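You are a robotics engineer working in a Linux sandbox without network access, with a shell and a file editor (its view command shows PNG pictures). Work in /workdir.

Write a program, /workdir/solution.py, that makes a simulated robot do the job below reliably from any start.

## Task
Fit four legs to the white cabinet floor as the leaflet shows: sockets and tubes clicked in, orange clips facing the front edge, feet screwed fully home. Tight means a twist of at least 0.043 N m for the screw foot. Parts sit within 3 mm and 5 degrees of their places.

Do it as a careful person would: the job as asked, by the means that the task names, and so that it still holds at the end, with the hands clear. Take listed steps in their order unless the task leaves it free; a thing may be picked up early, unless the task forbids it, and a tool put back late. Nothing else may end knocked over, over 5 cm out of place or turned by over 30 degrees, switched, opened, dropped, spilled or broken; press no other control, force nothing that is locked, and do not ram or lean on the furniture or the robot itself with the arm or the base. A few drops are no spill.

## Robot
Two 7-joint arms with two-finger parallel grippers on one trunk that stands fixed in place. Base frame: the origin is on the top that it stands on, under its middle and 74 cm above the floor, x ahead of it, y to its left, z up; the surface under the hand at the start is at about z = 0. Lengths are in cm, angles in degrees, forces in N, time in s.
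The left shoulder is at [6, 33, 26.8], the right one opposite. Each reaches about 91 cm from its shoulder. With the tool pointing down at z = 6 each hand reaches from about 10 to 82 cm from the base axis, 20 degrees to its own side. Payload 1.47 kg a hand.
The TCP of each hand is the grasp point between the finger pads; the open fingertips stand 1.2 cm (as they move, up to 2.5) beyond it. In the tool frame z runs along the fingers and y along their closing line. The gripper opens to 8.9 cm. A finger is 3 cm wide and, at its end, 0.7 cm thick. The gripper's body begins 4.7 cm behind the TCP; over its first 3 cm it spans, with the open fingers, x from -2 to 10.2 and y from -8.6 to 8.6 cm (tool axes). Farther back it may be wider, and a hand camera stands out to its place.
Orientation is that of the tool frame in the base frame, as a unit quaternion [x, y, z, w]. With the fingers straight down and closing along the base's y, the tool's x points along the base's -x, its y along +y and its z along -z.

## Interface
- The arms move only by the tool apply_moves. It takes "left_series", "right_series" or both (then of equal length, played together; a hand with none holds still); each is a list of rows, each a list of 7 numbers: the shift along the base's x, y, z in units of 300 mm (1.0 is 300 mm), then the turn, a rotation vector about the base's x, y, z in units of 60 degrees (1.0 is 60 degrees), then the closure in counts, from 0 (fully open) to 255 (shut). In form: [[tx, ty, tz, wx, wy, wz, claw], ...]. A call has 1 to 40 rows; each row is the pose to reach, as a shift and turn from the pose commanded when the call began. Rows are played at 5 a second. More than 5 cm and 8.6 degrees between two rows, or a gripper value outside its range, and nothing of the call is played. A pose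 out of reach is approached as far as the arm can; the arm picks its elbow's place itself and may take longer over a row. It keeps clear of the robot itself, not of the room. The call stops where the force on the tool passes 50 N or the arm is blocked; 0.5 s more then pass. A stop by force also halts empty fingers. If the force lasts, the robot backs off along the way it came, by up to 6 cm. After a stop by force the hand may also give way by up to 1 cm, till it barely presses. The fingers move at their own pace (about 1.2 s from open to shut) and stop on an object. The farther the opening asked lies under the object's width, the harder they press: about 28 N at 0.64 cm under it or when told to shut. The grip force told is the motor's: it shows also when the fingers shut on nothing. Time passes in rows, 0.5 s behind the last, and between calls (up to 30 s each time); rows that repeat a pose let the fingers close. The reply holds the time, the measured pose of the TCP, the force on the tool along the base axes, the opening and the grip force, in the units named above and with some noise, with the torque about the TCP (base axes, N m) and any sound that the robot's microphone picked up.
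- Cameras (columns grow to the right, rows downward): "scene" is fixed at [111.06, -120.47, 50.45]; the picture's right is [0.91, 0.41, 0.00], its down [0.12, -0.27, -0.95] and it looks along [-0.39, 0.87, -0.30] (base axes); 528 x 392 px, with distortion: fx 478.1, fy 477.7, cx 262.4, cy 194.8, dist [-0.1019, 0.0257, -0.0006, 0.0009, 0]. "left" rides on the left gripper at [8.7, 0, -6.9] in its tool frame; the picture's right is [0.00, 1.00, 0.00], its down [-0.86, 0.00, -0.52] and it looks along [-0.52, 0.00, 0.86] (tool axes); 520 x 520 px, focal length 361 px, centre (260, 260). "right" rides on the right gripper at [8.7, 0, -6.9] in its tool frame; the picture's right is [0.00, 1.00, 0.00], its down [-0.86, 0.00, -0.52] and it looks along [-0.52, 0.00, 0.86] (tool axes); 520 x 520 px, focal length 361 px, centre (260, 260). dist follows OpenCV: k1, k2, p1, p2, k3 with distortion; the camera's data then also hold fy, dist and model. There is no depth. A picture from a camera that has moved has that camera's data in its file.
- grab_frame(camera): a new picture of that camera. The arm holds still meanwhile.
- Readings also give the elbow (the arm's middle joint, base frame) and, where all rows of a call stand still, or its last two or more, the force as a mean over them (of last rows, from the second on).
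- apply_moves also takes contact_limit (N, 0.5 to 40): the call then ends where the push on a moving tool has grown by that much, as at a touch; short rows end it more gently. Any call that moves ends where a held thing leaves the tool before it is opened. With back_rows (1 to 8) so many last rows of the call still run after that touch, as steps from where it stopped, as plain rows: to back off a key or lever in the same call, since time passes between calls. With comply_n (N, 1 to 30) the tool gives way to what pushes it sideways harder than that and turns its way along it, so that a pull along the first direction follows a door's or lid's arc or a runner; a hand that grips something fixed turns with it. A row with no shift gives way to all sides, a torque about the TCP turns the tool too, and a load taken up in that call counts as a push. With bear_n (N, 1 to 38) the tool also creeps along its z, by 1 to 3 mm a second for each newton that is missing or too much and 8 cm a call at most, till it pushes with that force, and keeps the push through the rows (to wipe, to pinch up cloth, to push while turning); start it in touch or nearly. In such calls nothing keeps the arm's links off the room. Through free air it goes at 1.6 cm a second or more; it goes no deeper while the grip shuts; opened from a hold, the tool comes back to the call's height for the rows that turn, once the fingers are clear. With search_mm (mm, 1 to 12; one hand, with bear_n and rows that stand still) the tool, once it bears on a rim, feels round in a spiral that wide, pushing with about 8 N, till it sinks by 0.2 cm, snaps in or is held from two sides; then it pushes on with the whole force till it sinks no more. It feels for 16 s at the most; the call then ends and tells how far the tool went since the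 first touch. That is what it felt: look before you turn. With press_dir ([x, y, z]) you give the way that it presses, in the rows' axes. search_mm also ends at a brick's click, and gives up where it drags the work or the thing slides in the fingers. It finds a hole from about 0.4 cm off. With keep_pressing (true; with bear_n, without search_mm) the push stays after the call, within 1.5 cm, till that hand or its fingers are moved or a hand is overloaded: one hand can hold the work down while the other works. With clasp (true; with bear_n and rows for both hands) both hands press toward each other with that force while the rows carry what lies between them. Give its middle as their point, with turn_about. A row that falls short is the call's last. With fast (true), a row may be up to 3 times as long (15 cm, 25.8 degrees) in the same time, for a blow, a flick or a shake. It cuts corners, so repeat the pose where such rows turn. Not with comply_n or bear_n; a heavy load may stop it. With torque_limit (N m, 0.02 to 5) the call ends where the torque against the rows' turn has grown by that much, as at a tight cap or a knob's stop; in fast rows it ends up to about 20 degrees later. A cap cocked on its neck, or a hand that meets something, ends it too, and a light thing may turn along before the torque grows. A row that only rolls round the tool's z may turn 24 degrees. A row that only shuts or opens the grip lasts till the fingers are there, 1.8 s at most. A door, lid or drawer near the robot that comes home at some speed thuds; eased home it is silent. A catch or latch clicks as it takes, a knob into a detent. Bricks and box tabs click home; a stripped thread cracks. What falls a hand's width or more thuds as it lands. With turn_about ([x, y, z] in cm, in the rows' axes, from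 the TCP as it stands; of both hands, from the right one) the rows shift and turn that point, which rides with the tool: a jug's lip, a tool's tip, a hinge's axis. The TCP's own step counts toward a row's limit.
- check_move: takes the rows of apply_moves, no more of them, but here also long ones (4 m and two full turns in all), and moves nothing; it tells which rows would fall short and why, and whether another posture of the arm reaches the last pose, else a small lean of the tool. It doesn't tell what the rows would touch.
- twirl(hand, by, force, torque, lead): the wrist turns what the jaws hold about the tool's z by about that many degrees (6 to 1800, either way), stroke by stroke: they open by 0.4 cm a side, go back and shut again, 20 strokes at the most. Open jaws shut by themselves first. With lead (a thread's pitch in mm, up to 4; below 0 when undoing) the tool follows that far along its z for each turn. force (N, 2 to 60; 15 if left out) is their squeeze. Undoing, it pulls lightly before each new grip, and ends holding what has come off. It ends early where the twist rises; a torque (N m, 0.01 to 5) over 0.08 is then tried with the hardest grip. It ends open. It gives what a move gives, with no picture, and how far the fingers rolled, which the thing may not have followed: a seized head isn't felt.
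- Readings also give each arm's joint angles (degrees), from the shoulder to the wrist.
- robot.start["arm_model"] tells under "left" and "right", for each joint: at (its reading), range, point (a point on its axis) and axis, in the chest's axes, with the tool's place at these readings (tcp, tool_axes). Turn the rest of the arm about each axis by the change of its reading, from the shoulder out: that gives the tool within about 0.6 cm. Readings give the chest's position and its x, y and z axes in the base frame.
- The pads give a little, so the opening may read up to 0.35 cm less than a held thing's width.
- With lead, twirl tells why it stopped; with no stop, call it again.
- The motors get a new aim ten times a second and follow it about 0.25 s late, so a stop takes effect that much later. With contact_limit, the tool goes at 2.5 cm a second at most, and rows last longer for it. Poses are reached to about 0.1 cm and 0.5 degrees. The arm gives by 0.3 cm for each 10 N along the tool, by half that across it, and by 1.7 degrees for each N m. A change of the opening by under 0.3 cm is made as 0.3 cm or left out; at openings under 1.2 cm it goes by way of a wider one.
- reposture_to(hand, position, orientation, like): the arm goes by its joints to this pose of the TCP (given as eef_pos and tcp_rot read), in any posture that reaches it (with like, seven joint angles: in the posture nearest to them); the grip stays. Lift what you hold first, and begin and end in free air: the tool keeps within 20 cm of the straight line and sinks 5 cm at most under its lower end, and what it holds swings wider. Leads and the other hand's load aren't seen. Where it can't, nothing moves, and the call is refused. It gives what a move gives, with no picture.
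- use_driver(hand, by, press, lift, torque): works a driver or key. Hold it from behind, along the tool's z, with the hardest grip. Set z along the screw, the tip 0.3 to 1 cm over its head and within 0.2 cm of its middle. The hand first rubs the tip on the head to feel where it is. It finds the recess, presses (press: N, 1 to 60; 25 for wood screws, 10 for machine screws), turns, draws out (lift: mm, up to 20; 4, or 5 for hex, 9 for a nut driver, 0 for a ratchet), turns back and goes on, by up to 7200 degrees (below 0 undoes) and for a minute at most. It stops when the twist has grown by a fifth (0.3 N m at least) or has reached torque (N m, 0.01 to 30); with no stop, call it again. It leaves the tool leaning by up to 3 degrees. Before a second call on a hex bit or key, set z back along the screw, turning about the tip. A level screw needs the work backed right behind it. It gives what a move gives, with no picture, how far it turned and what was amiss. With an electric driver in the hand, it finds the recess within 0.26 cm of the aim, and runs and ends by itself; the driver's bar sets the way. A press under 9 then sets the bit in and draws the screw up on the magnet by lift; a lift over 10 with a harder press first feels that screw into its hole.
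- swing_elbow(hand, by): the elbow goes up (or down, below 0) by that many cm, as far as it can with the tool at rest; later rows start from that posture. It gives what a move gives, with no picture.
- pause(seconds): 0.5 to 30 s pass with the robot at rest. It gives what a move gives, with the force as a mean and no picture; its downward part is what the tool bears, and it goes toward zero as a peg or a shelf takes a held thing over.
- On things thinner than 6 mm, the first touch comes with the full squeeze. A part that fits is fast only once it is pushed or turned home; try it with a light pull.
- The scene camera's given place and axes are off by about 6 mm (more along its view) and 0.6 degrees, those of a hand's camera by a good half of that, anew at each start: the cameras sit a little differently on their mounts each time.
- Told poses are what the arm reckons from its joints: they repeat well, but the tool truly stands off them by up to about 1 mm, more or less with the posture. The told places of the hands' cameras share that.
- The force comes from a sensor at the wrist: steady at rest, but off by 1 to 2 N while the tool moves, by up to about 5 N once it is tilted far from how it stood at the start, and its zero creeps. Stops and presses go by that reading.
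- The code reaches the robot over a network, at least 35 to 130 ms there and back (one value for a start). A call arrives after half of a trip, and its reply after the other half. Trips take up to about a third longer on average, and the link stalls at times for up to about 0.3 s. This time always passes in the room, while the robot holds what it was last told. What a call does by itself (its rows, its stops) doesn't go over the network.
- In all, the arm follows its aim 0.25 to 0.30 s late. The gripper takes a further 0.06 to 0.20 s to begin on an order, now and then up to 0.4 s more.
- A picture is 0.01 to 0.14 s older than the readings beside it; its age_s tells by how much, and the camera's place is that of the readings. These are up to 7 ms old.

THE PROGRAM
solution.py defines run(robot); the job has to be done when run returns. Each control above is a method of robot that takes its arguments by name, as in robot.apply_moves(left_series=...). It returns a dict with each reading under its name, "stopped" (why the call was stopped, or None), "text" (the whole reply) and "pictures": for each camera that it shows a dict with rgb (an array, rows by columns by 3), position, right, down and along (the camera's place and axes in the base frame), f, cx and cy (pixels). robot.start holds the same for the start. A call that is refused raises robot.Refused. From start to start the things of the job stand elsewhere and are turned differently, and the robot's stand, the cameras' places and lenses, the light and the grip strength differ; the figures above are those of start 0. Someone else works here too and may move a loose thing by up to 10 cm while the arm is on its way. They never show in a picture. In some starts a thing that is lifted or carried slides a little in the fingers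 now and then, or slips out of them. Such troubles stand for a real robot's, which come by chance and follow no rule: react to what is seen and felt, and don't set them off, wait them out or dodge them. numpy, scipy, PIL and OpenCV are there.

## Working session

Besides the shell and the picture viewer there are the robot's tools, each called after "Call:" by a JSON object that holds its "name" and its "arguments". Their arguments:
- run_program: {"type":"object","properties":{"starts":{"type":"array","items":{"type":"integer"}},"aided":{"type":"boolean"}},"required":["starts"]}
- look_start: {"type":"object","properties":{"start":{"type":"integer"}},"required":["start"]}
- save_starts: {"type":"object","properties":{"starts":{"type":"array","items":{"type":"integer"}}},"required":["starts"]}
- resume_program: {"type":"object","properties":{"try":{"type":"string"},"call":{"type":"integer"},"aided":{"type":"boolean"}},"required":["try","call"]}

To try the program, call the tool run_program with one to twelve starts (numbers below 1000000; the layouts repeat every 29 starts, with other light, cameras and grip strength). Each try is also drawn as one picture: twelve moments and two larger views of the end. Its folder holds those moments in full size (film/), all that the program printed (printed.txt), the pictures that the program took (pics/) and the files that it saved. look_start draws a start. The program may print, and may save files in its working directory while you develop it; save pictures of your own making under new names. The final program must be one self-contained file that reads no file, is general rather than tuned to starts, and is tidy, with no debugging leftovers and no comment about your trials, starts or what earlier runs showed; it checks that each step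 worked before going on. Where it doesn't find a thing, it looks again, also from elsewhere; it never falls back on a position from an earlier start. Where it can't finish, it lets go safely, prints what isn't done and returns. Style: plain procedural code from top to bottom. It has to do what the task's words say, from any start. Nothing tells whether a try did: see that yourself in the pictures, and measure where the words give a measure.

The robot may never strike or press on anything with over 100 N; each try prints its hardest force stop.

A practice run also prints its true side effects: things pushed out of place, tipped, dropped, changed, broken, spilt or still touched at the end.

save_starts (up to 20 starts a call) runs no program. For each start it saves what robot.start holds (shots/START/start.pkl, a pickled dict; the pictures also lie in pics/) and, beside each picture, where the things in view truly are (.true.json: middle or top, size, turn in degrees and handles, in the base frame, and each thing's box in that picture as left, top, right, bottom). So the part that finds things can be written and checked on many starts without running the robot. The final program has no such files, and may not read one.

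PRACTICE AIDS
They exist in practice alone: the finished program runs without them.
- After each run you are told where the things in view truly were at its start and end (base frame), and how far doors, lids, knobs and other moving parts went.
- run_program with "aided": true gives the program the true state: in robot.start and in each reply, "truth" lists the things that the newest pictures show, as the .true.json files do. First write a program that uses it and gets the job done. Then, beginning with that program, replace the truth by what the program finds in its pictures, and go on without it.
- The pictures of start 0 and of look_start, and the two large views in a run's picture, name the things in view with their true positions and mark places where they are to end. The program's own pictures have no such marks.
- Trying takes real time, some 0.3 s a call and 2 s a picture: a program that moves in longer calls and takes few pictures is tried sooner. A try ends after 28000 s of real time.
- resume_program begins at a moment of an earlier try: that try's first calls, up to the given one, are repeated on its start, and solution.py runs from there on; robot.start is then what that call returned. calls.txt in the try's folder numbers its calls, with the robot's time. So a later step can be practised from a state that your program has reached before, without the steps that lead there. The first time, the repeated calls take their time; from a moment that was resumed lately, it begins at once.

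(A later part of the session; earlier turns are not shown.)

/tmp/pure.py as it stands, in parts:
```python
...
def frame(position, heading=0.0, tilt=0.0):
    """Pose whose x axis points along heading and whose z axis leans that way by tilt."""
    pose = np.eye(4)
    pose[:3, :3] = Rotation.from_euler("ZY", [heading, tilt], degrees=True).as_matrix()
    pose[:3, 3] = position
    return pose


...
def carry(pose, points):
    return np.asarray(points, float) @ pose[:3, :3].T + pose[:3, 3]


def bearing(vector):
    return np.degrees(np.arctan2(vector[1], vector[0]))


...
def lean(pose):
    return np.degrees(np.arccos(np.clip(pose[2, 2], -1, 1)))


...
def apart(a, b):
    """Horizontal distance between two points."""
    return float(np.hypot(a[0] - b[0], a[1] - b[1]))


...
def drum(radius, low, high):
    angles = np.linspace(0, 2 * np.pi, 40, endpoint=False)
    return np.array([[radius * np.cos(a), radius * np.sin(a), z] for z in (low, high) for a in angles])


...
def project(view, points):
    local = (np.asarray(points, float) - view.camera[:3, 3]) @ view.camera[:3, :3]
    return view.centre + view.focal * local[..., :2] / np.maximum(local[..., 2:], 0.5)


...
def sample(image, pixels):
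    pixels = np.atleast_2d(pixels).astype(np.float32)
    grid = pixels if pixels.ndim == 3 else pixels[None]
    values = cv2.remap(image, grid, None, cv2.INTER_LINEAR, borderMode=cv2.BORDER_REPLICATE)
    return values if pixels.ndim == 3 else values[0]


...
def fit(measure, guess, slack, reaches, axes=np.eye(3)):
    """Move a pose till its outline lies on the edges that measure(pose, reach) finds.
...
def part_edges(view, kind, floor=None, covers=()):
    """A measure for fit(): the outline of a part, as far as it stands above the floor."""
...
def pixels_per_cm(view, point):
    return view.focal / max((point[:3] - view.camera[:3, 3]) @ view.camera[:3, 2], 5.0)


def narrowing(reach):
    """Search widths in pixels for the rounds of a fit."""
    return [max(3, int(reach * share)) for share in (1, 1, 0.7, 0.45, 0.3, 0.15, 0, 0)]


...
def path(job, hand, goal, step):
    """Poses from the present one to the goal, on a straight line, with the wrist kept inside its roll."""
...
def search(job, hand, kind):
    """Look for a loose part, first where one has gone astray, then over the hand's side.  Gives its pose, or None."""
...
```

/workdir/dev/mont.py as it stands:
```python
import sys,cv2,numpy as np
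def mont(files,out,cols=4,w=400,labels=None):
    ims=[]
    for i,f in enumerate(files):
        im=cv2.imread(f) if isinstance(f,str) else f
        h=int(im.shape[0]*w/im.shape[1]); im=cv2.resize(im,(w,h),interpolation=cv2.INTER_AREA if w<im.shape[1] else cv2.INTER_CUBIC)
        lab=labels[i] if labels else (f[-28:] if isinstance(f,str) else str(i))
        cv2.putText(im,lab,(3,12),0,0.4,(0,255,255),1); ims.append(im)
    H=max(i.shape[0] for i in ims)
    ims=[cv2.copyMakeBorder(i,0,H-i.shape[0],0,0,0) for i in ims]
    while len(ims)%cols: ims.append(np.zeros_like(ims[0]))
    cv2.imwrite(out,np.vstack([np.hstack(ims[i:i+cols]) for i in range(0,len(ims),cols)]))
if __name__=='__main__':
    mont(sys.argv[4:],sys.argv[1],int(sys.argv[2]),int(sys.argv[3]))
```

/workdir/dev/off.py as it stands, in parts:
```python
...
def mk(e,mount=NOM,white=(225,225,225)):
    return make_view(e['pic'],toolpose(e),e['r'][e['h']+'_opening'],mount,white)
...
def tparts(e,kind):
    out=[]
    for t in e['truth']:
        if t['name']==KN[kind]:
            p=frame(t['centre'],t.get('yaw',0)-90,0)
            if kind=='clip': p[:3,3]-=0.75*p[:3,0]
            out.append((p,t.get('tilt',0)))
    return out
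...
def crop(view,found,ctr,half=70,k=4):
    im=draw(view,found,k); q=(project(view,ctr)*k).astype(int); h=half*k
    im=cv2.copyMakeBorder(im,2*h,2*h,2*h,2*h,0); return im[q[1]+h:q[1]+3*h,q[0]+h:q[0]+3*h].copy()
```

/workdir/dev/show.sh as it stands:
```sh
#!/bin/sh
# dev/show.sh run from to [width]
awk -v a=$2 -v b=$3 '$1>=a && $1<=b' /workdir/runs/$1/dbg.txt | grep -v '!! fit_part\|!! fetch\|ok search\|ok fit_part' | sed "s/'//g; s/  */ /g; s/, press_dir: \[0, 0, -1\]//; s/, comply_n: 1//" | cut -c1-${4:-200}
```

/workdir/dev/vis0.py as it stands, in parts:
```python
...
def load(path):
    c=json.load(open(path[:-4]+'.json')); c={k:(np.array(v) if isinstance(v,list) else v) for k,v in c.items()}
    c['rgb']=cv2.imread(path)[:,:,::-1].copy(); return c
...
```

Call:
{"name": "run_program", "arguments": {"starts": [16,18,24,33,41,56], "aided": true}}

```text
start 16: the program ran to its end; ended at 212 s after 130 calls; force stops 0; side effects: none; picture: runs/026_start16/film.png
truly, at the start (base frame, cm): cabinet floor panel middle [56.0, -13.3, 0.9], turned 96.0 degrees; toe kick clip middle [65.3, -53.4, 2.9], turned 159.0 degrees; toe kick clip middle [68.5, 19.7, 2.9], turned 6.0 degrees; leg socket middle [56.2, -55.4, 3.2], turned 69.0 degrees; leg tube middle [49.2, -52.8, 4.7], turned 69.0 degrees; screw foot middle [42.0, -50.1, 2.9], turned 69.0 degrees; leg socket middle [61.1, 15.3, 3.2], turned 96.0 degrees; leg tube middle [53.7, 14.5, 4.7], turned 96.0 degrees; screw foot middle [46.0, 13.8, 2.9], turned 96.0 degrees; leg socket middle [59.3, -47.2, 3.2], turned 69.0 degrees; leg tube middle [52.3, -44.5, 4.7], turned 69.0 degrees; screw foot middle [45.1, -41.8, 2.9], turned 69.0 degrees; leg socket middle [60.3, 24.0, 3.2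], turned 96.0 degrees; leg tube middle [52.8, 23.3, 4.7], turned 96.0 degrees; screw foot middle [45.0, 27.8, 2.5], turned -107.0 degrees; teal crew t-shirt middle [22.8, -56.3, 4.4], its own corners (two of the hem, then the upper outer ends) [[32.2, -55.5, 0.3], [21.8, -58.2, 0.2], [30.9, -43.4, 1.2], [29.7, -62.2, 0.1]], the middle of its top edge [11.8, -53.1, 0.4], 12% lying open
truly, at the end (base frame, cm): cabinet floor panel middle [56.0, -13.3, 0.9], turned 96.0 degrees; toe kick clip middle [65.3, -53.4, 2.9], turned 159.0 degrees; toe kick clip middle [68.5, 19.7, 2.9], turned 6.0 degrees; leg socket middle [56.2, -55.4, 3.2], turned 69.0 degrees; leg tube middle [60.2, -40.0, 2.8], turned 34.0 degrees; screw foot middle [42.0, -50.1, 2.9], turned 69.0 degrees; leg socket middle [61.1, 15.3, 3.2], turned 96.0 degrees; leg tube middle [60.6, 4.1, 6.1], turned 86.0 degrees; screw foot middle [46.0, 13.8, 2.9], turned 96.0 degrees; leg socket middle [59.3, -47.2, 3.2], turned 69.0 degrees; leg tube middle [65.3, -27.7, 6.1], turned 85.0 degrees; screw foot middle [45.1, -41.8, 2.9], turned 69.0 degrees; leg socket middle [60.3, 24.0, 3.2], turned 96.0 degrees; leg tube middle [52.8, 23.3, 4.7], turned 96.0 degrees; screw foot middle [45.0, 27.8, 2.5], turned -107.0 degrees; left leg board middle [54.0, -49.9, 1.1], turned 69.0 degrees

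start 18: the program ran to its end; ended at 242 s after 153 calls; force stops 0; side effects: none; picture: runs/026_start18/film.png
truly, at the start (base frame, cm): cabinet floor panel middle [52.8, -6.8, 0.9], turned 89.0 degrees; toe kick clip middle [69.2, -40.1, 2.9], turned -176.0 degrees; toe kick clip middle [69.1, 27.8, 2.9], turned 11.0 degrees; leg socket middle [61.8, -45.8, 3.2], turned 94.0 degrees; leg tube middle [54.3, -46.4, 4.7], turned 94.0 degrees; screw foot middle [46.7, -47.0, 2.9], turned 94.0 degrees; leg socket middle [62.1, 22.7, 3.2], turned 101.0 degrees; leg tube middle [54.7, 21.3, 4.7], turned 101.0 degrees; screw foot middle [47.2, 19.9, 2.9], turned 101.0 degrees; leg socket middle [61.1, -37.0, 3.2], turned 94.0 degrees; leg tube middle [53.7, -37.6, 4.7], turned 94.0 degrees; screw foot middle [39.1, -32.3, 2.5], turned 122.0 degrees; leg socket middle [60.4, 31.4, 3.2], turned 101.0 degrees; leg tube middle [53.1, 30.0, 4.7], turned 101.0 degrees; screw foot middle [45.5, 28.5, 2.9], turned 101.0 degrees; leg leaflet middle [20.1, -3.0, 13.3], turned 97.0 degrees
truly, at the end (base frame, cm): cabinet floor panel middle [52.8, -6.8, 0.9], turned 89.0 degrees; toe kick clip middle [69.2, -40.1, 2.9], turned -176.0 degrees; toe kick clip middle [69.1, 27.8, 2.9], turned 11.0 degrees; leg socket middle [61.8, -45.8, 3.2], turned 94.0 degrees; leg tube middle [56.9, -17.0, 3.4], turned 39.0 degrees; screw foot middle [46.7, -47.0, 2.9], turned 94.0 degrees; leg socket middle [62.1, 22.8, 3.2], turned 104.0 degrees; leg tube middle [64.4, 15.5, 1.6], turned 119.0 degrees; screw foot middle [47.2, 19.9, 2.9], turned 101.0 degrees; leg socket middle [61.1, -37.0, 3.2], turned 94.0 degrees; leg tube middle [67.1, -30.7, 1.6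], turned -87.0 degrees; screw foot middle [39.1, -32.3, 2.5], turned 122.0 degrees; leg socket middle [60.4, 31.4, 3.2], turned 101.0 degrees; leg tube middle [56.0, 18.9, 6.5], turned 89.0 degrees; screw foot middle [45.5, 28.5, 2.9], turned 101.0 degrees; teal crew t-shirt middle [22.8, -51.3, 4.4], its own corners (two of the hem, then the upper outer ends) [[32.2, -50.5, 0.3], [21.8, -53.2, 0.2], [30.9, -38.4, 1.2], [29.7, -57.2, 0.1]], the middle of its top edge [11.8, -48.1, 0.4], 12% lying open

start 24: the program ran to its end; ended at 206 s after 137 calls; force stops 1, the hardest at 50 N; side effects: none; picture: runs/026_start24/film.png
truly, at the start (base frame, cm): cabinet floor panel middle [53.5, -8.9, 0.9], turned 84.0 degrees; toe kick clip middle [66.2, -41.0, 2.9], turned 178.0 degrees; toe kick clip middle [65.5, 22.1, 2.9], turned 1.0 degrees; leg socket middle [58.2, -45.8, 3.2], turned 88.0 degrees; leg tube middle [50.7, -45.5, 4.7], turned 88.0 degrees; screw foot middle [41.1, -50.7, 2.5], turned -163.0 degrees; leg socket middle [57.8, 18.3, 3.2], turned 91.0 degrees; leg tube middle [50.3, 18.2, 4.7], turned 91.0 degrees; screw foot middle [42.6, 18.1, 2.9], turned 91.0 degrees; leg socket middle [58.5, -37.0, 3.2], turned 88.0 degrees; leg tube middle [51.0, -36.7, 4.7], turned 88.0 degrees; screw foot middle [43.3, -36.5, 2.9], turned 88.0 degrees; leg socket middle [57.6, 27.1, 3.2], turned 91.0 degrees; leg tube middle [50.1, 27.0, 4.7], turned 91.0 degrees; screw foot middle [39.1, 33.1, 2.5], turned -170.0 degrees; leg leaflet middle [21.1, -5.1, 13.3], turned 95.0 degrees
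truly, at the end (base frame, cm): cabinet floor panel middle [53.5, -8.9, 0.9], turned 84.0 degrees; toe kick clip middle [66.2, -41.0, 2.9], turned 178.0 degrees; toe kick clip middle [65.5, 22.1, 2.9], turned 1.0 degrees; leg socket middle [58.2, -45.8, 3.2], turned 88.0 degrees; leg tube middle [50.2, -9.1, 6.1], turned 133.0 degrees; screw foot middle [41.1, -50.7, 2.5], turned -163.0 degrees; leg socket middle [57.8, 18.3, 3.2], turned 91.0 degrees; leg tube middle [60.4, 7.8, 6.1], turned 98.0 degrees; screw foot middle [42.6, 18.1, 2.9], turned 91.0 degrees; leg socket middle [58.5, -37.0, 3.2], turned 88.0 degrees; leg tube middle [57.7, -27.7, 6.1], turned 99.0 degrees; screw foot middle [43.3, -36.5, 2.9], turned 88.0 degrees; leg socket middle [57.6, 27.1, 3.2], turned 91.0 degrees; leg tube middle [57.1, 10.1, 3.4], turned 14.0 degrees; screw foot middle [39.1, 33.1, 2.5], turned -170.0 degrees; teal crew t-shirt middle [22.8, -51.3, 4.4], its own corners (two of the hem, then the upper outer ends) [[32.2, -50.5, 0.3], [21.8, -53.2, 0.2], [30.9, -38.4, 1.2], [29.7, -57.2, 0.1]], the middle of its top edge [11.8, -48.1, 0.4], 12% lying open

start 33: the program ran to its end; ended at 245 s after 151 calls; force stops 0; side effects: none; picture: runs/026_start33/film.png
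truly, at the start (base frame, cm): cabinet floor panel middle [53.2, -7.0, 0.9], turned 98.0 degrees; toe kick clip middle [67.3, -44.2, 2.9], turned 174.0 degrees; toe kick clip middle [67.8, 26.9, 2.9], turned 2.0 degrees; leg socket middle [59.1, -48.5, 3.2], turned 84.0 degrees; leg tube middle [51.6, -47.7, 4.7], turned 84.0 degrees; screw foot middle [43.9, -46.9, 2.9], turned 84.0 degrees; leg socket middle [60.2, 22.9, 3.2], turned 92.0 degrees; leg tube middle [52.7, 22.7, 4.7], turned 92.0 degrees; screw foot middle [45.0, 22.4, 2.9], turned 92.0 degrees; leg socket middle [60.0, -39.7, 3.2], turned 84.0 degrees; leg tube middle [52.5, -39.0, 4.7], turned 84.0 degrees; screw foot middle [39.7, -37.8, 2.5], turned -100.0 degrees; leg socket middle [59.8, 31.7, 3.2], turned 92.0 degrees; leg tube middle [52.4, 31.5, 4.7], turned 92.0 degrees; screw foot middle [39.6, 31.8, 2.5], turned 48.0 degrees; leg leaflet middle [23.3, -6.1, 13.3], turned 91.0 degrees
truly, at the end (base frame, cm): cabinet floor panel middle [53.2, -7.0, 0.9], turned 98.0 degrees; toe kick clip middle [67.3, -44.2, 2.9], turned 174.0 degrees; toe kick clip middle [67.8, 26.9, 2.9], turned 2.0 degrees; leg socket middle [59.0, -48.5, 3.2], turned 84.0 degrees; leg tube middle [61.5, -24.6, 6.1], turned 116.0 degrees; screw foot middle [43.9, -46.9, 2.9], turned 84.0 degrees; leg socket middle [60.1, 22.9, 3.2], turned 92.0 degrees; leg tube middle [58.6, 9.4, 6.1], turned 84.0 degrees; screw foot middle [45.0, 22.4, 2.9], turned 92.0 degrees; leg socket middle [59.9, -39.7, 3.2], turned 84.0 degrees; leg tube middle [62.3, -30.9, 1.6], turned 7.0 degrees; screw foot middle [39.7, -37.8, 2.5], turned -100.0 degrees; leg socket middle [59.8, 31.7, 3.2], turned 92.0 degrees; leg tube middle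 [55.2, 10.3, 3.4], turned -11.0 degrees; screw foot middle [39.6, 31.8, 2.5], turned 48.0 degrees; teal crew t-shirt middle [22.8, -51.3, 4.4], its own corners (two of the hem, then the upper outer ends) [[32.2, -50.5, 0.3], [21.8, -53.2, 0.2], [30.9, -38.4, 1.2], [29.7, -57.2, 0.1]], the middle of its top edge [11.8, -48.1, 0.4], 12% lying open

start 41: the program ran to its end; ended at 229 s after 140 calls; force stops 0; side effects: none; picture: runs/026_start41/film.png
truly, at the start (base frame, cm): cabinet floor panel middle [51.4, -13.0, 0.9], turned 92.0 degrees; toe kick clip middle [69.2, -45.7, 2.9], turned -171.0 degrees; toe kick clip middle [71.0, 20.3, 2.9], turned 1.0 degrees; leg socket middle [62.3, -52.0, 3.2], turned 99.0 degrees; leg tube middle [54.9, -53.2, 4.7], turned 99.0 degrees; screw foot middle [42.0, -53.3, 2.5], turned 19.0 degrees; leg socket middle [63.3, 16.5, 3.2], turned 91.0 degrees; leg tube middle [55.8, 16.4, 4.7], turned 91.0 degrees; screw foot middle [43.3, 13.3, 2.5], turned 146.0 degrees; leg socket middle [60.9, -43.3, 3.2], turned 99.0 degrees; leg tube middle [53.5, -44.5, 4.7], turned 99.0 degrees; screw foot middle [45.9, -45.8, 2.9], turned 99.0 degrees; leg socket middle [63.2, 25.3, 3.2], turned 91.0 degrees; leg tube middle [55.7, 25.2, 4.7], turned 91.0 degrees; screw foot middle [48.0, 25.1, 2.9], turned 91.0 degrees; leg leaflet middle [22.2, -3.8, 13.3], turned 89.0 degrees
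truly, at the end (base frame, cm): cabinet floor panel middle [51.4, -13.0, 0.9], turned 92.0 degrees; toe kick clip middle [69.2, -45.7, 2.9], turned -171.0 degrees; toe kick clip middle [71.0, 20.3, 2.9], turned 1.0 degrees; leg socket middle [62.3, -52.0, 3.2], turned 99.0 degrees; leg tube middle [59.5, -29.5, 6.1], turned 126.0 degrees; screw foot middle [42.0, -53.3, 2.5], turned 19.0 degrees; leg socket middle [63.3, 16.5, 3.2], turned 91.0 degrees; leg tube middle [55.8, 16.4, 4.7], turned 91.0 degrees; screw foot middle [43.3, 13.3, 2.5], turned 146.0 degrees; leg socket middle [61.0, -43.4, 3.2], turned 97.0 degrees; leg tube middle [64.2, -34.5, 1.6], turned 73.0 degrees; screw foot middle [45.9, -45.8, 2.9], turned 99.0 degrees; leg socket middle [63.2, 25.3, 3.2], turned 91.0 degrees; leg tube middle [63.1, -4.1, 3.4], turned 25.0 degrees; screw foot middle [48.0, 25.1, 2.9], turned 91.0 degrees; teal crew t-shirt middle [22.8, -56.3, 4.4], its own corners (two of the hem, then the upper outer ends) [[32.2, -55.5, 0.3], [21.8, -58.2, 0.2], [30.9, -43.4, 1.2], [29.7, -62.2, 0.1]], the middle of its top edge [11.8, -53.1, 0.4], 12% lying open

start 56: the program ran to its end; ended at 192 s after 122 calls; force stops 0; side effects: none; picture: runs/026_start56/film.png
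truly, at the start (base frame, cm): cabinet floor panel middle [51.0, -7.6, 0.9], turned 89.0 degrees; toe kick clip middle [64.6, -41.4, 2.9], turned -172.0 degrees; toe kick clip middle [69.4, 25.6, 2.9], turned -8.0 degrees; leg socket middle [57.6, -47.5, 3.2], turned 98.0 degrees; leg tube middle [50.2, -48.5, 4.7], turned 98.0 degrees; screw foot middle [42.5, -49.6, 2.9], turned 98.0 degrees; leg socket middle [61.1, 23.1, 3.2], turned 82.0 degrees; leg tube middle [53.7, 24.1, 4.7], turned 82.0 degrees; screw foot middle [40.6, 24.1, 2.5], turned -75.0 degrees; leg socket middle [56.4, -38.8, 3.2], turned 98.0 degrees; leg tube middle [49.0, -39.8, 4.7], turned 98.0 degrees; screw foot middle [41.3, -40.9, 2.9], turned 98.0 degrees; leg socket middle [62.4, 31.8, 3.2], turned 82.0 degrees; leg tube middle [54.9, 32.9, 4.7], turned 82.0 degrees; screw foot middle [47.3, 33.9, 2.9], turned 82.0 degrees; leg leaflet middle [23.8, -2.5, 13.3], turned 88.0 degrees
truly, at the end (base frame, cm): cabinet floor panel middle [51.0, -7.6, 0.9], turned 89.0 degrees; toe kick clip middle [64.6, -41.4, 2.9], turned -172.0 degrees; toe kick clip middle [69.4, 25.6, 2.9], turned -8.0 degrees; leg socket middle [57.6, -47.5, 3.2], turned 98.0 degrees; leg tube middle [63.9, -30.7, 2.7], turned -124.0 degrees; screw foot middle [42.5, -49.6, 2.9], turned 98.0 degrees; leg socket middle [61.1, 23.1, 3.2], turned 82.0 degrees; leg tube middle [52.7, 15.4, 1.6], turned 44.0 degrees; screw foot middle [40.6, 24.1, 2.5], turned -75.0 degrees; leg socket middle [56.4, -38.8, 3.2], turned 98.0 degrees; leg tube middle [47.4, -31.0, 1.6], turned -31.0 degrees; screw foot middle [41.3, -40.9, 2.9], turned 98.0 degrees; leg socket middle [62.4, 31.8, 3.2], turned 82.0 degrees; leg tube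 middle [59.9, 6.4, 6.1], turned 52.0 degrees; screw foot middle [47.3, 33.9, 2.9], turned 82.0 degrees; left leg board middle [53.0, -43.7, 1.1], turned 98.0 degrees
```

```bash
cd /workdir; grep -h '!!\|setback' runs/026_*/dbg.txt | cut -c1-160; cat > dev/t13.py <<'EOF'
exec(open('/workdir/dev/off.py').read())
ims=[];lab=[]
for d in sorted(glob.glob('/workdir/runs/026_*')):
    for e in pickle.load(open(d+'/log.pkl','rb')):
        if 'end' in e:
            v=mk(e,e['mount'],e['white']); p=e['part']; q=0.6*e['end']+0.4*p[:3,3]
            ims.append(crop(v,[],q,75,2)); lab.append(f"{d[-2:]} {e['n']}")
print(len(ims)); mont(ims,'/workdir/pics/m1.png',6,230,lab)
EOF
python3 dev/t13.py
```

```text
 128  193.3 setback the right arm was stopped: stopped in row 3 (right hand): the force on the tool passed its limit at 50 N (the readings are from after the st
  78  128.4 setback a move was refused: row 1 steps farther than a row can; nothing moved
31
```

View /workdir/pics/m1.png

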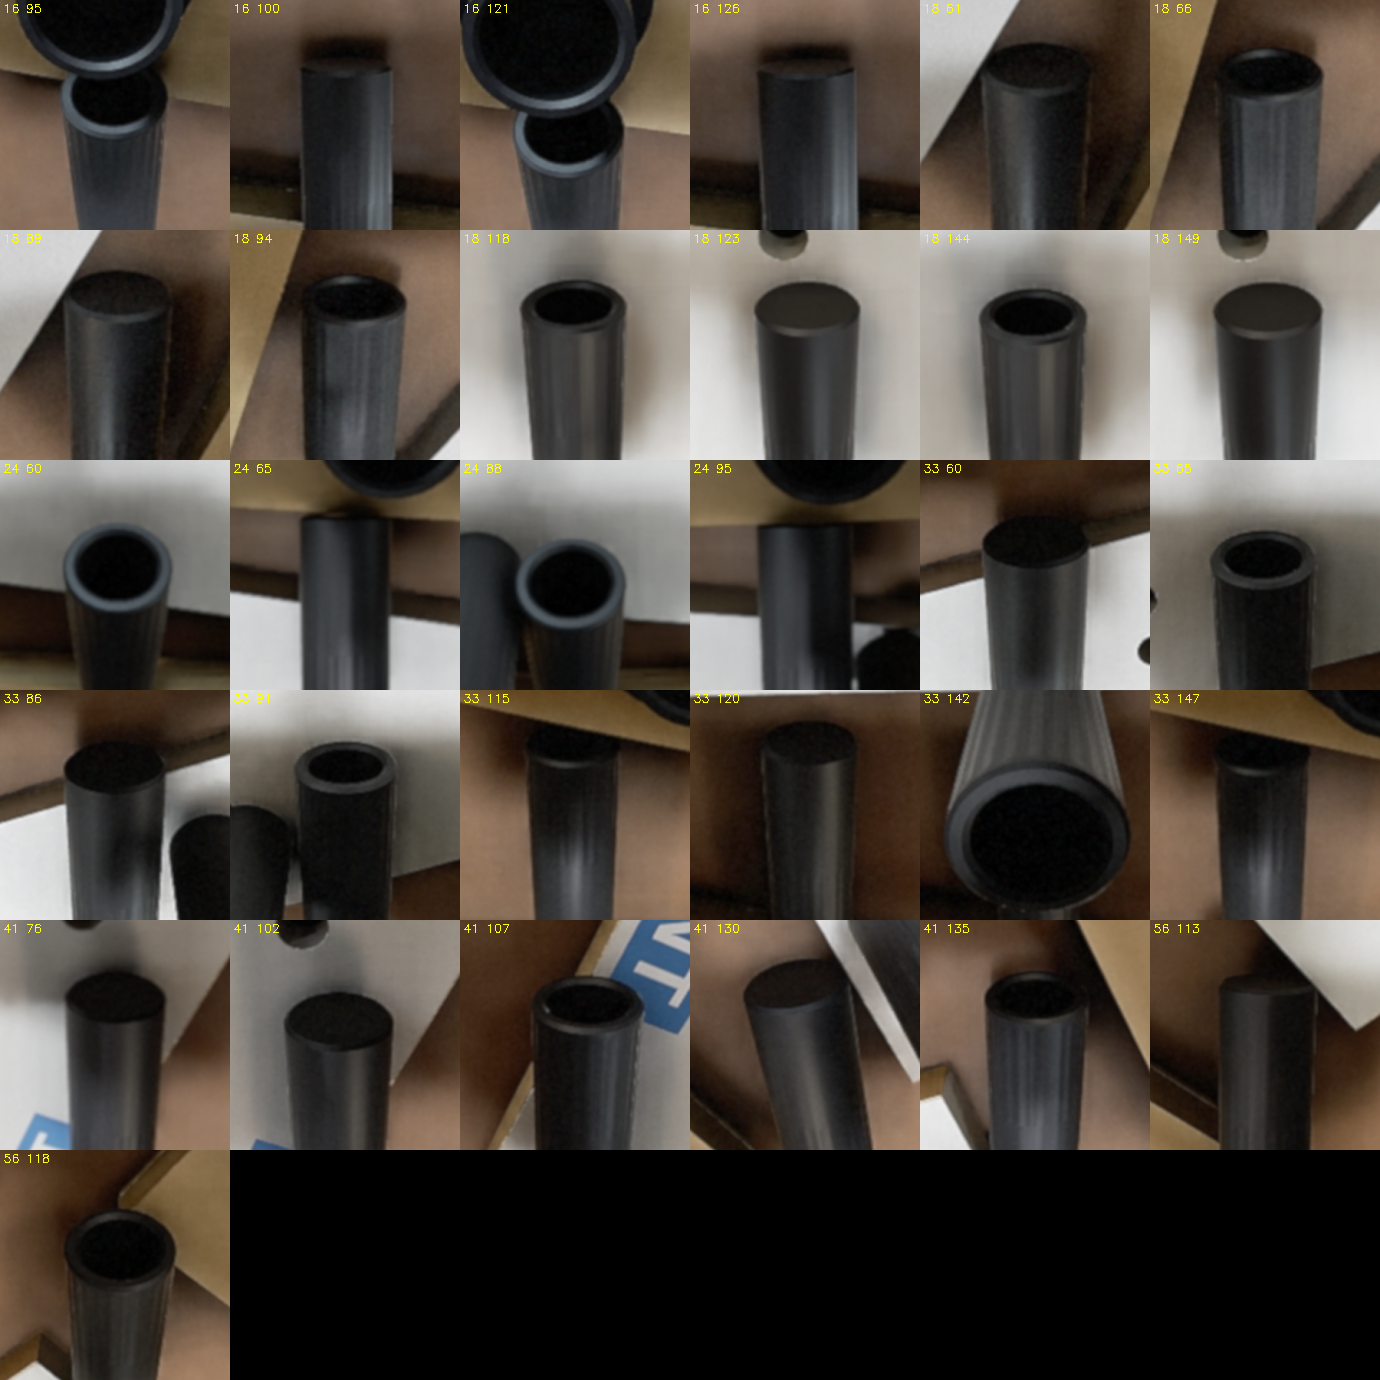

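```bash
cd /workdir; python3 - <<'EOF'
import glob,re,numpy as np
G={"socket": 2.2, "tube": 3.3, "clip": 2.1, "foot": 2.9}
for d in sorted(glob.glob('runs/02[25]_*')):
    out=[]
    for l in open(d+'/dbg.txt'):
        m=re.search(r'held (\w+) \[(.*?)\] score (\S+) lean (\S+)',l)
        if m:
            p=np.array(m.group(2).split(),float)-[0,0,G[m.group(1)]]
            if np.linalg.norm(p)>0.35 or float(m.group(4))>3: out.append((m.group(1),p.round(1).tolist(),m.group(4)))
    print(d[5:],out)
EOF
cat > dev/t13.py <<'EOF'
exec(open('/workdir/dev/off.py').read())
def refit(view,guess):
    axes=frame((0,0,0),bearing(guess[:,1])-90)[:3,:3]
    return fit(part_edges(view,'tube'),guess,[2,2,0.8,0.3,12,20],narrowing(1.4*pixels_per_cm(view,guess[:,3])),axes)
for d in sorted(glob.glob('/workdir/runs/026_*')):
    for e in pickle.load(open(d+'/log.pkl','rb')):
        if 'end' in e:
            v=mk(e,e['mount'],e['white']); p=e['part']
            if (e['end']-p[:3,3])@p[:3,2]<0: p=frame(p[:3,3],bearing(p[:,1])+90,180-lean(p))
            q,s=refit(v,p); T=min(tparts(e,'tube'),key=lambda t:apart(t[0][:,3],p[:,3]))
            g=v.rgb.mean(axis=2)
            inner=sample(g,project(v,carry(q,drum(0.5,4.25,4.25)))); rim=sample(g,project(v,carry(q,drum(1.4,4.25,4.25))))
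            print(d[-2:],e['n'],'score %.2f lean %.0f true %s'%(s,lean(q),T[1]),'err',q[:3,3]-T[0][:3,3],'inner %.3f rim %.3f'%(np.median(inner),np.median(rim)))
EOF
python3 dev/t13.py
```

```text
022_start14 []
022_start15 [('tube', [0.0, -0.0, 2.5], '0.1')]
022_start16 []
022_start18 []
022_start20 []
022_start21 []
022_start22 []
022_start24 [('clip', [-0.0, 0.0, 0.0], '3.2')]
022_start26 []
022_start7 [('foot', [0.6, -0.1, -0.4], '0.3')]
025_start30 [('tube', [-0.3, -0.0, 0.8], '0.2')]
025_start31 [('socket', [0.0, -0.0, 0.4], '0.5'), ('clip', [-0.0, 0.0, -0.0], '3.1')]
025_start33 []
025_start34 []
025_start35 [('socket', [0.0, 0.0, 0.6], '0.1'), ('tube', [-0.2, 0.0, 0.4], '0.0')]
025_start37 [('clip', [-0.1, -0.0, -0.1], '3.7')]
025_start39 []
025_start40 []
025_start41 []
025_start42 []
025_start56 []
025_start57 []
16 95 score 0.64 lean 72 true 71 err [ 0.15  0.64 -0.25] inner 0.006 rim 0.082
16 100 score 0.45 lean 110 true 71 err [0.05 0.21 0.07] inner 0.024 rim 0.042
16 121 score 0.65 lean 73 true 71 err [ 0.   -0.22  0.09] inner 0.008 rim 0.021
16 126 score 0.42 lean 109 true 71 err [0.19 0.71 0.45] inner 0.020 rim 0.073
18 61 score 0.46 lean 91 true 90 err [ 0.12  0.14 -0.24] inner 0.026 rim 0.036
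18 66 score 0.63 lean 89 true 90 err [-0.01 -0.02 -0.03] inner 0.011 rim 0.039
18 89 score 0.49 lean 88 true 90 err [-0.01  0.12 -0.  ] inner 0.044 rim 0.041
18 94 score 0.69 lean 89 true 90 err [-0.02 -0.03 -0.09] inner 0.012 rim 0.038
18 118 score 0.95 lean 89 true 90 err [-0.05 -0.05 -0.14] inner 0.005 rim 0.087
18 123 score 1.00 lean 90 true 90 err [-0.22  0.18 -0.18] inner 0.097 rim 0.092
18 144 score 0.92 lean 90 true 90 err [ 0.08 -0.05  0.1 ] inner 0.006 rim 0.111
18 149 score 1.00 lean 90 true 90 err [-0.07  0.16  0.03] inner 0.087 rim 0.080
24 60 score 0.21 lean 74 true 65 err [-0.18  1.1  -0.89] inner 0.004 rim 0.086
24 65 score 0.71 lean 113 true 65 err [0.04 0.04 0.04] inner 0.033 rim 0.044
24 88 score 0.27 lean 74 true 66 err [-0.06 -0.35 -0.33] inner 0.140 rim 0.291
24 95 score 0.67 lean 113 true 66 err [-0.01 -0.19 -0.05] inner 0.024 rim 0.042
33 60 score 0.82 lean 90 true 89 err [-0.02 -0.11 -0.05] inner 0.015 rim 0.016
33 65 score 0.48 lean 97 true 89 err [-0.01 -0.51 -0.07] inner 0.289 rim 0.341
33 86 score 0.81 lean 89 true 90 err [-0.01 -0.19 -0.1 ] inner 0.015 rim 0.018
33 91 score 0.61 lean 91 true 90 err [ 0.12  0.15 -0.29] inner 0.007 rim 0.139
33 115 score 0.70 lean 91 true 90 err [-0.07  0.22 -0.07] inner 0.006 rim 0.025
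33 120 score 0.27 lean 110 true 90 err [-0.24  1.46  0.63] inner 0.400 rim 0.391
33 142 score 0.14 lean 76 true 90 err [-0.46  0.39  1.25] inner 0.196 rim 0.180
33 147 score 0.60 lean 94 true 90 err [-0.    0.3   0.03] inner 0.005 rim 0.018
41 76 score 0.85 lean 89 true 90 err [ 0.1  -0.12 -0.08] inner 0.019 rim 0.020
41 102 score 0.81 lean 90 true 90 err [ 0.29 -0.19  0.01] inner 0.033 rim 0.029
41 107 score 0.74 lean 90 true 90 err [0.11 0.17 0.06] inner 0.009 rim 0.058
41 130 score 0.74 lean 88 true 90 err [ 0.01 -0.12 -0.12] inner 0.044 rim 0.039
41 135 score 0.73 lean 89 true 90 err [-0.1  -0.07 -0.14] inner 0.007 rim 0.029
56 113 score 0.60 lean 106 true 73 err [ 0.07 -0.02 -0.  ] inner 0.032 rim 0.043
56 118 score 0.77 lean 73 true 73 err [-0.09  0.1  -0.08] inner 0.005 rim 0.041
```

```bash
cd /workdir; dev/show.sh 026_start41 60 84 330; sed -n 70,84p runs/026_start41/calls.txt | cut -c1-260; dev/show.sh 026_start24 120 132 330
```

```text
 62 99.2 found tube z17 [([59.73 1.71 5.9 ], 1, 0, 0.84, [ 0.03 0.01 -0.2 ], 0)]
 64 100.5 found tube z13 [([59.71 1.7 5.95], 1, 0, 0.89, [ 0.01 0. -0.15], 0)]
 67 105.9 ok take [left, tube, 1]
 73 115.8 found tube z36 [([55.8 16.27 4.73], 0, 0, 0.97, [ 0. -0.13 0.03], 0), ([63.19 -4.06 3.24], 90, -84, 0.9, [ 0.09 0.04 -0.16], 90), ([63.02 15.31 5.19], 0, 0, 0.54, [ 7.22 -1.09 0.49], 0)]
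 78 124.2 . l 20 {} [63.92, -5.8, 20.99] F [-0.3, 0.1, -0.9] M [-0.01, -0.05, 0.0] o 8.88 q7 8.7 [left hand out of reach, approached as far as the arm can: row 18 (row 18: the arm is stretched; short by 0.2 cm and 3.0 degrees)]
 78 128.4 setback a move was refused: row 1 steps farther than a row can; nothing moved
 84 137.4 found tube z36 [([ 54.97 -53.11 4.76], 0, 0, 0.99, [0.07 0.09 0.06], 0), ([ 53.61 -44.46 5.15], 0, 0, 0.98, [0.11 0.04 0.45], 0), ([ 60.87 -43.21 5.09], 0, 0, 0.63, [7.37 1.29 0.39], 0), ([ 61.72 -50.92 5.77], 0, 0, 0.59, [6.82 2.28 1.07], 0)]
70 112.7 s pause
71 114.0 s apply_moves
72 115.8 s apply_moves
73 116.0 s grab_frame
74 121.5 s apply_moves
75 122.8 s apply_moves
76 122.9 s grab_frame
77 124.2 s apply_moves
78 128.4 s apply_moves
79 129.6 s apply_moves
80 130.9 s apply_moves
81 134.7 s apply_moves
82 135.7 s reposture_to
83 137.4 s apply_moves
84 137.5 s grab_frame
 121 183.8 found tube z16 [([ 50.78 -45.59 4.61], 1, 0, 0.97, [ 0.08 -0.09 -0.09], 0)]
 123 185.1 found tube z11 [([ 50.75 -45.59 4.57], 1, 0, 0.88, [ 0.05 -0.09 -0.13], 0), ([ 58.52 -46.77 5.26], 0, 0, 0.81, [ 7.82 -1.27 0.56], 0)]
 126 190.0 ok take [right, tube, 0]
 128 191.9 . r 3 {} [60.57, -25.47, 16.78] F [-0.5, 0.3, -1.0] M [-0.07, -0.08, 0.01] o 3.08 q7 -11.6 stopped in row 3 (right hand): the force on the tool passed its limit at 50 N (the readings are from after the stop); the commanded pose is now the measured one 
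 128 193.3 setback the right arm was stopped: stopped in row 3 (right hand): the force on the tool passed its limit at 50 N (the readings are from after the stop); the commanded pose is now the measured one
 129 193.3 . r 2 {} [60.6, -25.54, 21.15] F [-0.7, 0.5, -0.7] M [-0.09, -0.09, 0.02] o 3.08 q7 -10.5 [stops so far: 1, the hardest at 50 N]
 130 194.3 . r 6 {} [50.61, -8.85, 21.09] F [-1.2, 0.5, 0.0] M [-0.09, -0.19, 0.01] o 3.08 q7 -3.4 [stops so far: 1, the hardest at 50 N]
 131 196.2 . r 3 {} [50.6, -8.96, 11.77] F [-0.3, 0.0, -0.7] M [-0.02, -0.04, 0.01] o 3.08 q7 -7.7 [stops so far: 1, the hardest at 50 N]
 132 197.3 . r 3 {contact_limit: 5} [50.53, -8.87, 9.28] F [-0.9, 0.2, -0.4] M [-0.05, -0.13, 0.0] o 3.08 q7 -8.8 [stops so far: 1, the hardest at 50 N]
```

```bash
cd /workdir; grep -c 'out of reach' runs/02[25]_*/dbg.txt | tr '\n' ' '; echo; grep -h 'out of reach' runs/02[25]_*/dbg.txt | sed "s/'//g; s/  */ /g" | cut -c1-260 | head -20; python3 - <<'EOF'
import pickle,numpy as np
s=pickle.load(open('/workdir/shots/0/start.pkl','rb')) if __import__('os').path.exists('/workdir/shots/0/start.pkl') else None
import glob
print(glob.glob('/workdir/shots/*')[:5])
if s:
    m=s['arm_model']['left']
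    for k,v in m.items(): print(k,np.round(v,2).tolist())
EOF
```

```text
runs/022_start14/dbg.txt:0 runs/022_start15/dbg.txt:0 runs/022_start16/dbg.txt:0 runs/022_start18/dbg.txt:0 runs/022_start20/dbg.txt:0 runs/022_start21/dbg.txt:0 runs/022_start22/dbg.txt:0 runs/022_start24/dbg.txt:0 runs/022_start26/dbg.txt:0 runs/022_start7/dbg.txt:0 runs/025_start30/dbg.txt:0 runs/025_start31/dbg.txt:0 runs/025_start33/dbg.txt:0 runs/025_start34/dbg.txt:0 runs/025_start35/dbg.txt:0 runs/025_start37/dbg.txt:0 runs/025_start39/dbg.txt:0 runs/025_start40/dbg.txt:0 runs/025_start41/dbg.txt:0 runs/025_start42/dbg.txt:0 runs/025_start56/dbg.txt:0 runs/025_start57/dbg.txt:0 
['/workdir/shots/3', '/workdir/shots/23', '/workdir/shots/8', '/workdir/shots/5', '/workdir/shots/17']
at [40.44, -7.64, -11.76, 119.09, -1.68, 68.42, -150.6]
range [[-175.0, 175.0], [-116.0, 118.0], [-175.0, 175.0], [-3.0, 181.0], [-175.0, 175.0], [-95.0, 178.0], [-175.0, 175.0]]
point [[6.0, 33.0, 0.0], [6.0, 33.0, 0.0], [3.03, 35.53, 29.04], [7.6, 33.04, 29.73], [37.95, 16.2, 24.33], [37.95, 16.2, 24.33], [44.57, 12.48, 14.62]]
axis [[0.0, 0.0, -1.0], [0.65, 0.76, 0.0], [0.1, -0.09, -0.99], [0.48, 0.88, -0.03], [-0.81, 0.46, 0.37], [0.49, 0.87, 0.0], [0.0, -0.0, 1.0]]Traceback (most recent call last):
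  File "<stdin>", line 7, in <module>
    return _wrapfunc(a, 'round', decimals=decimals, out=out)
    return _wrapit(obj, method, *args, **kwds)
    result = getattr(arr, method)(*args, **kwds)
numpy._core._exceptions._UFuncOutputCastingError: Cannot cast ufunc 'multiply' output from dtype('float64') to dtype('bool') with casting rule 'same_kind'
```

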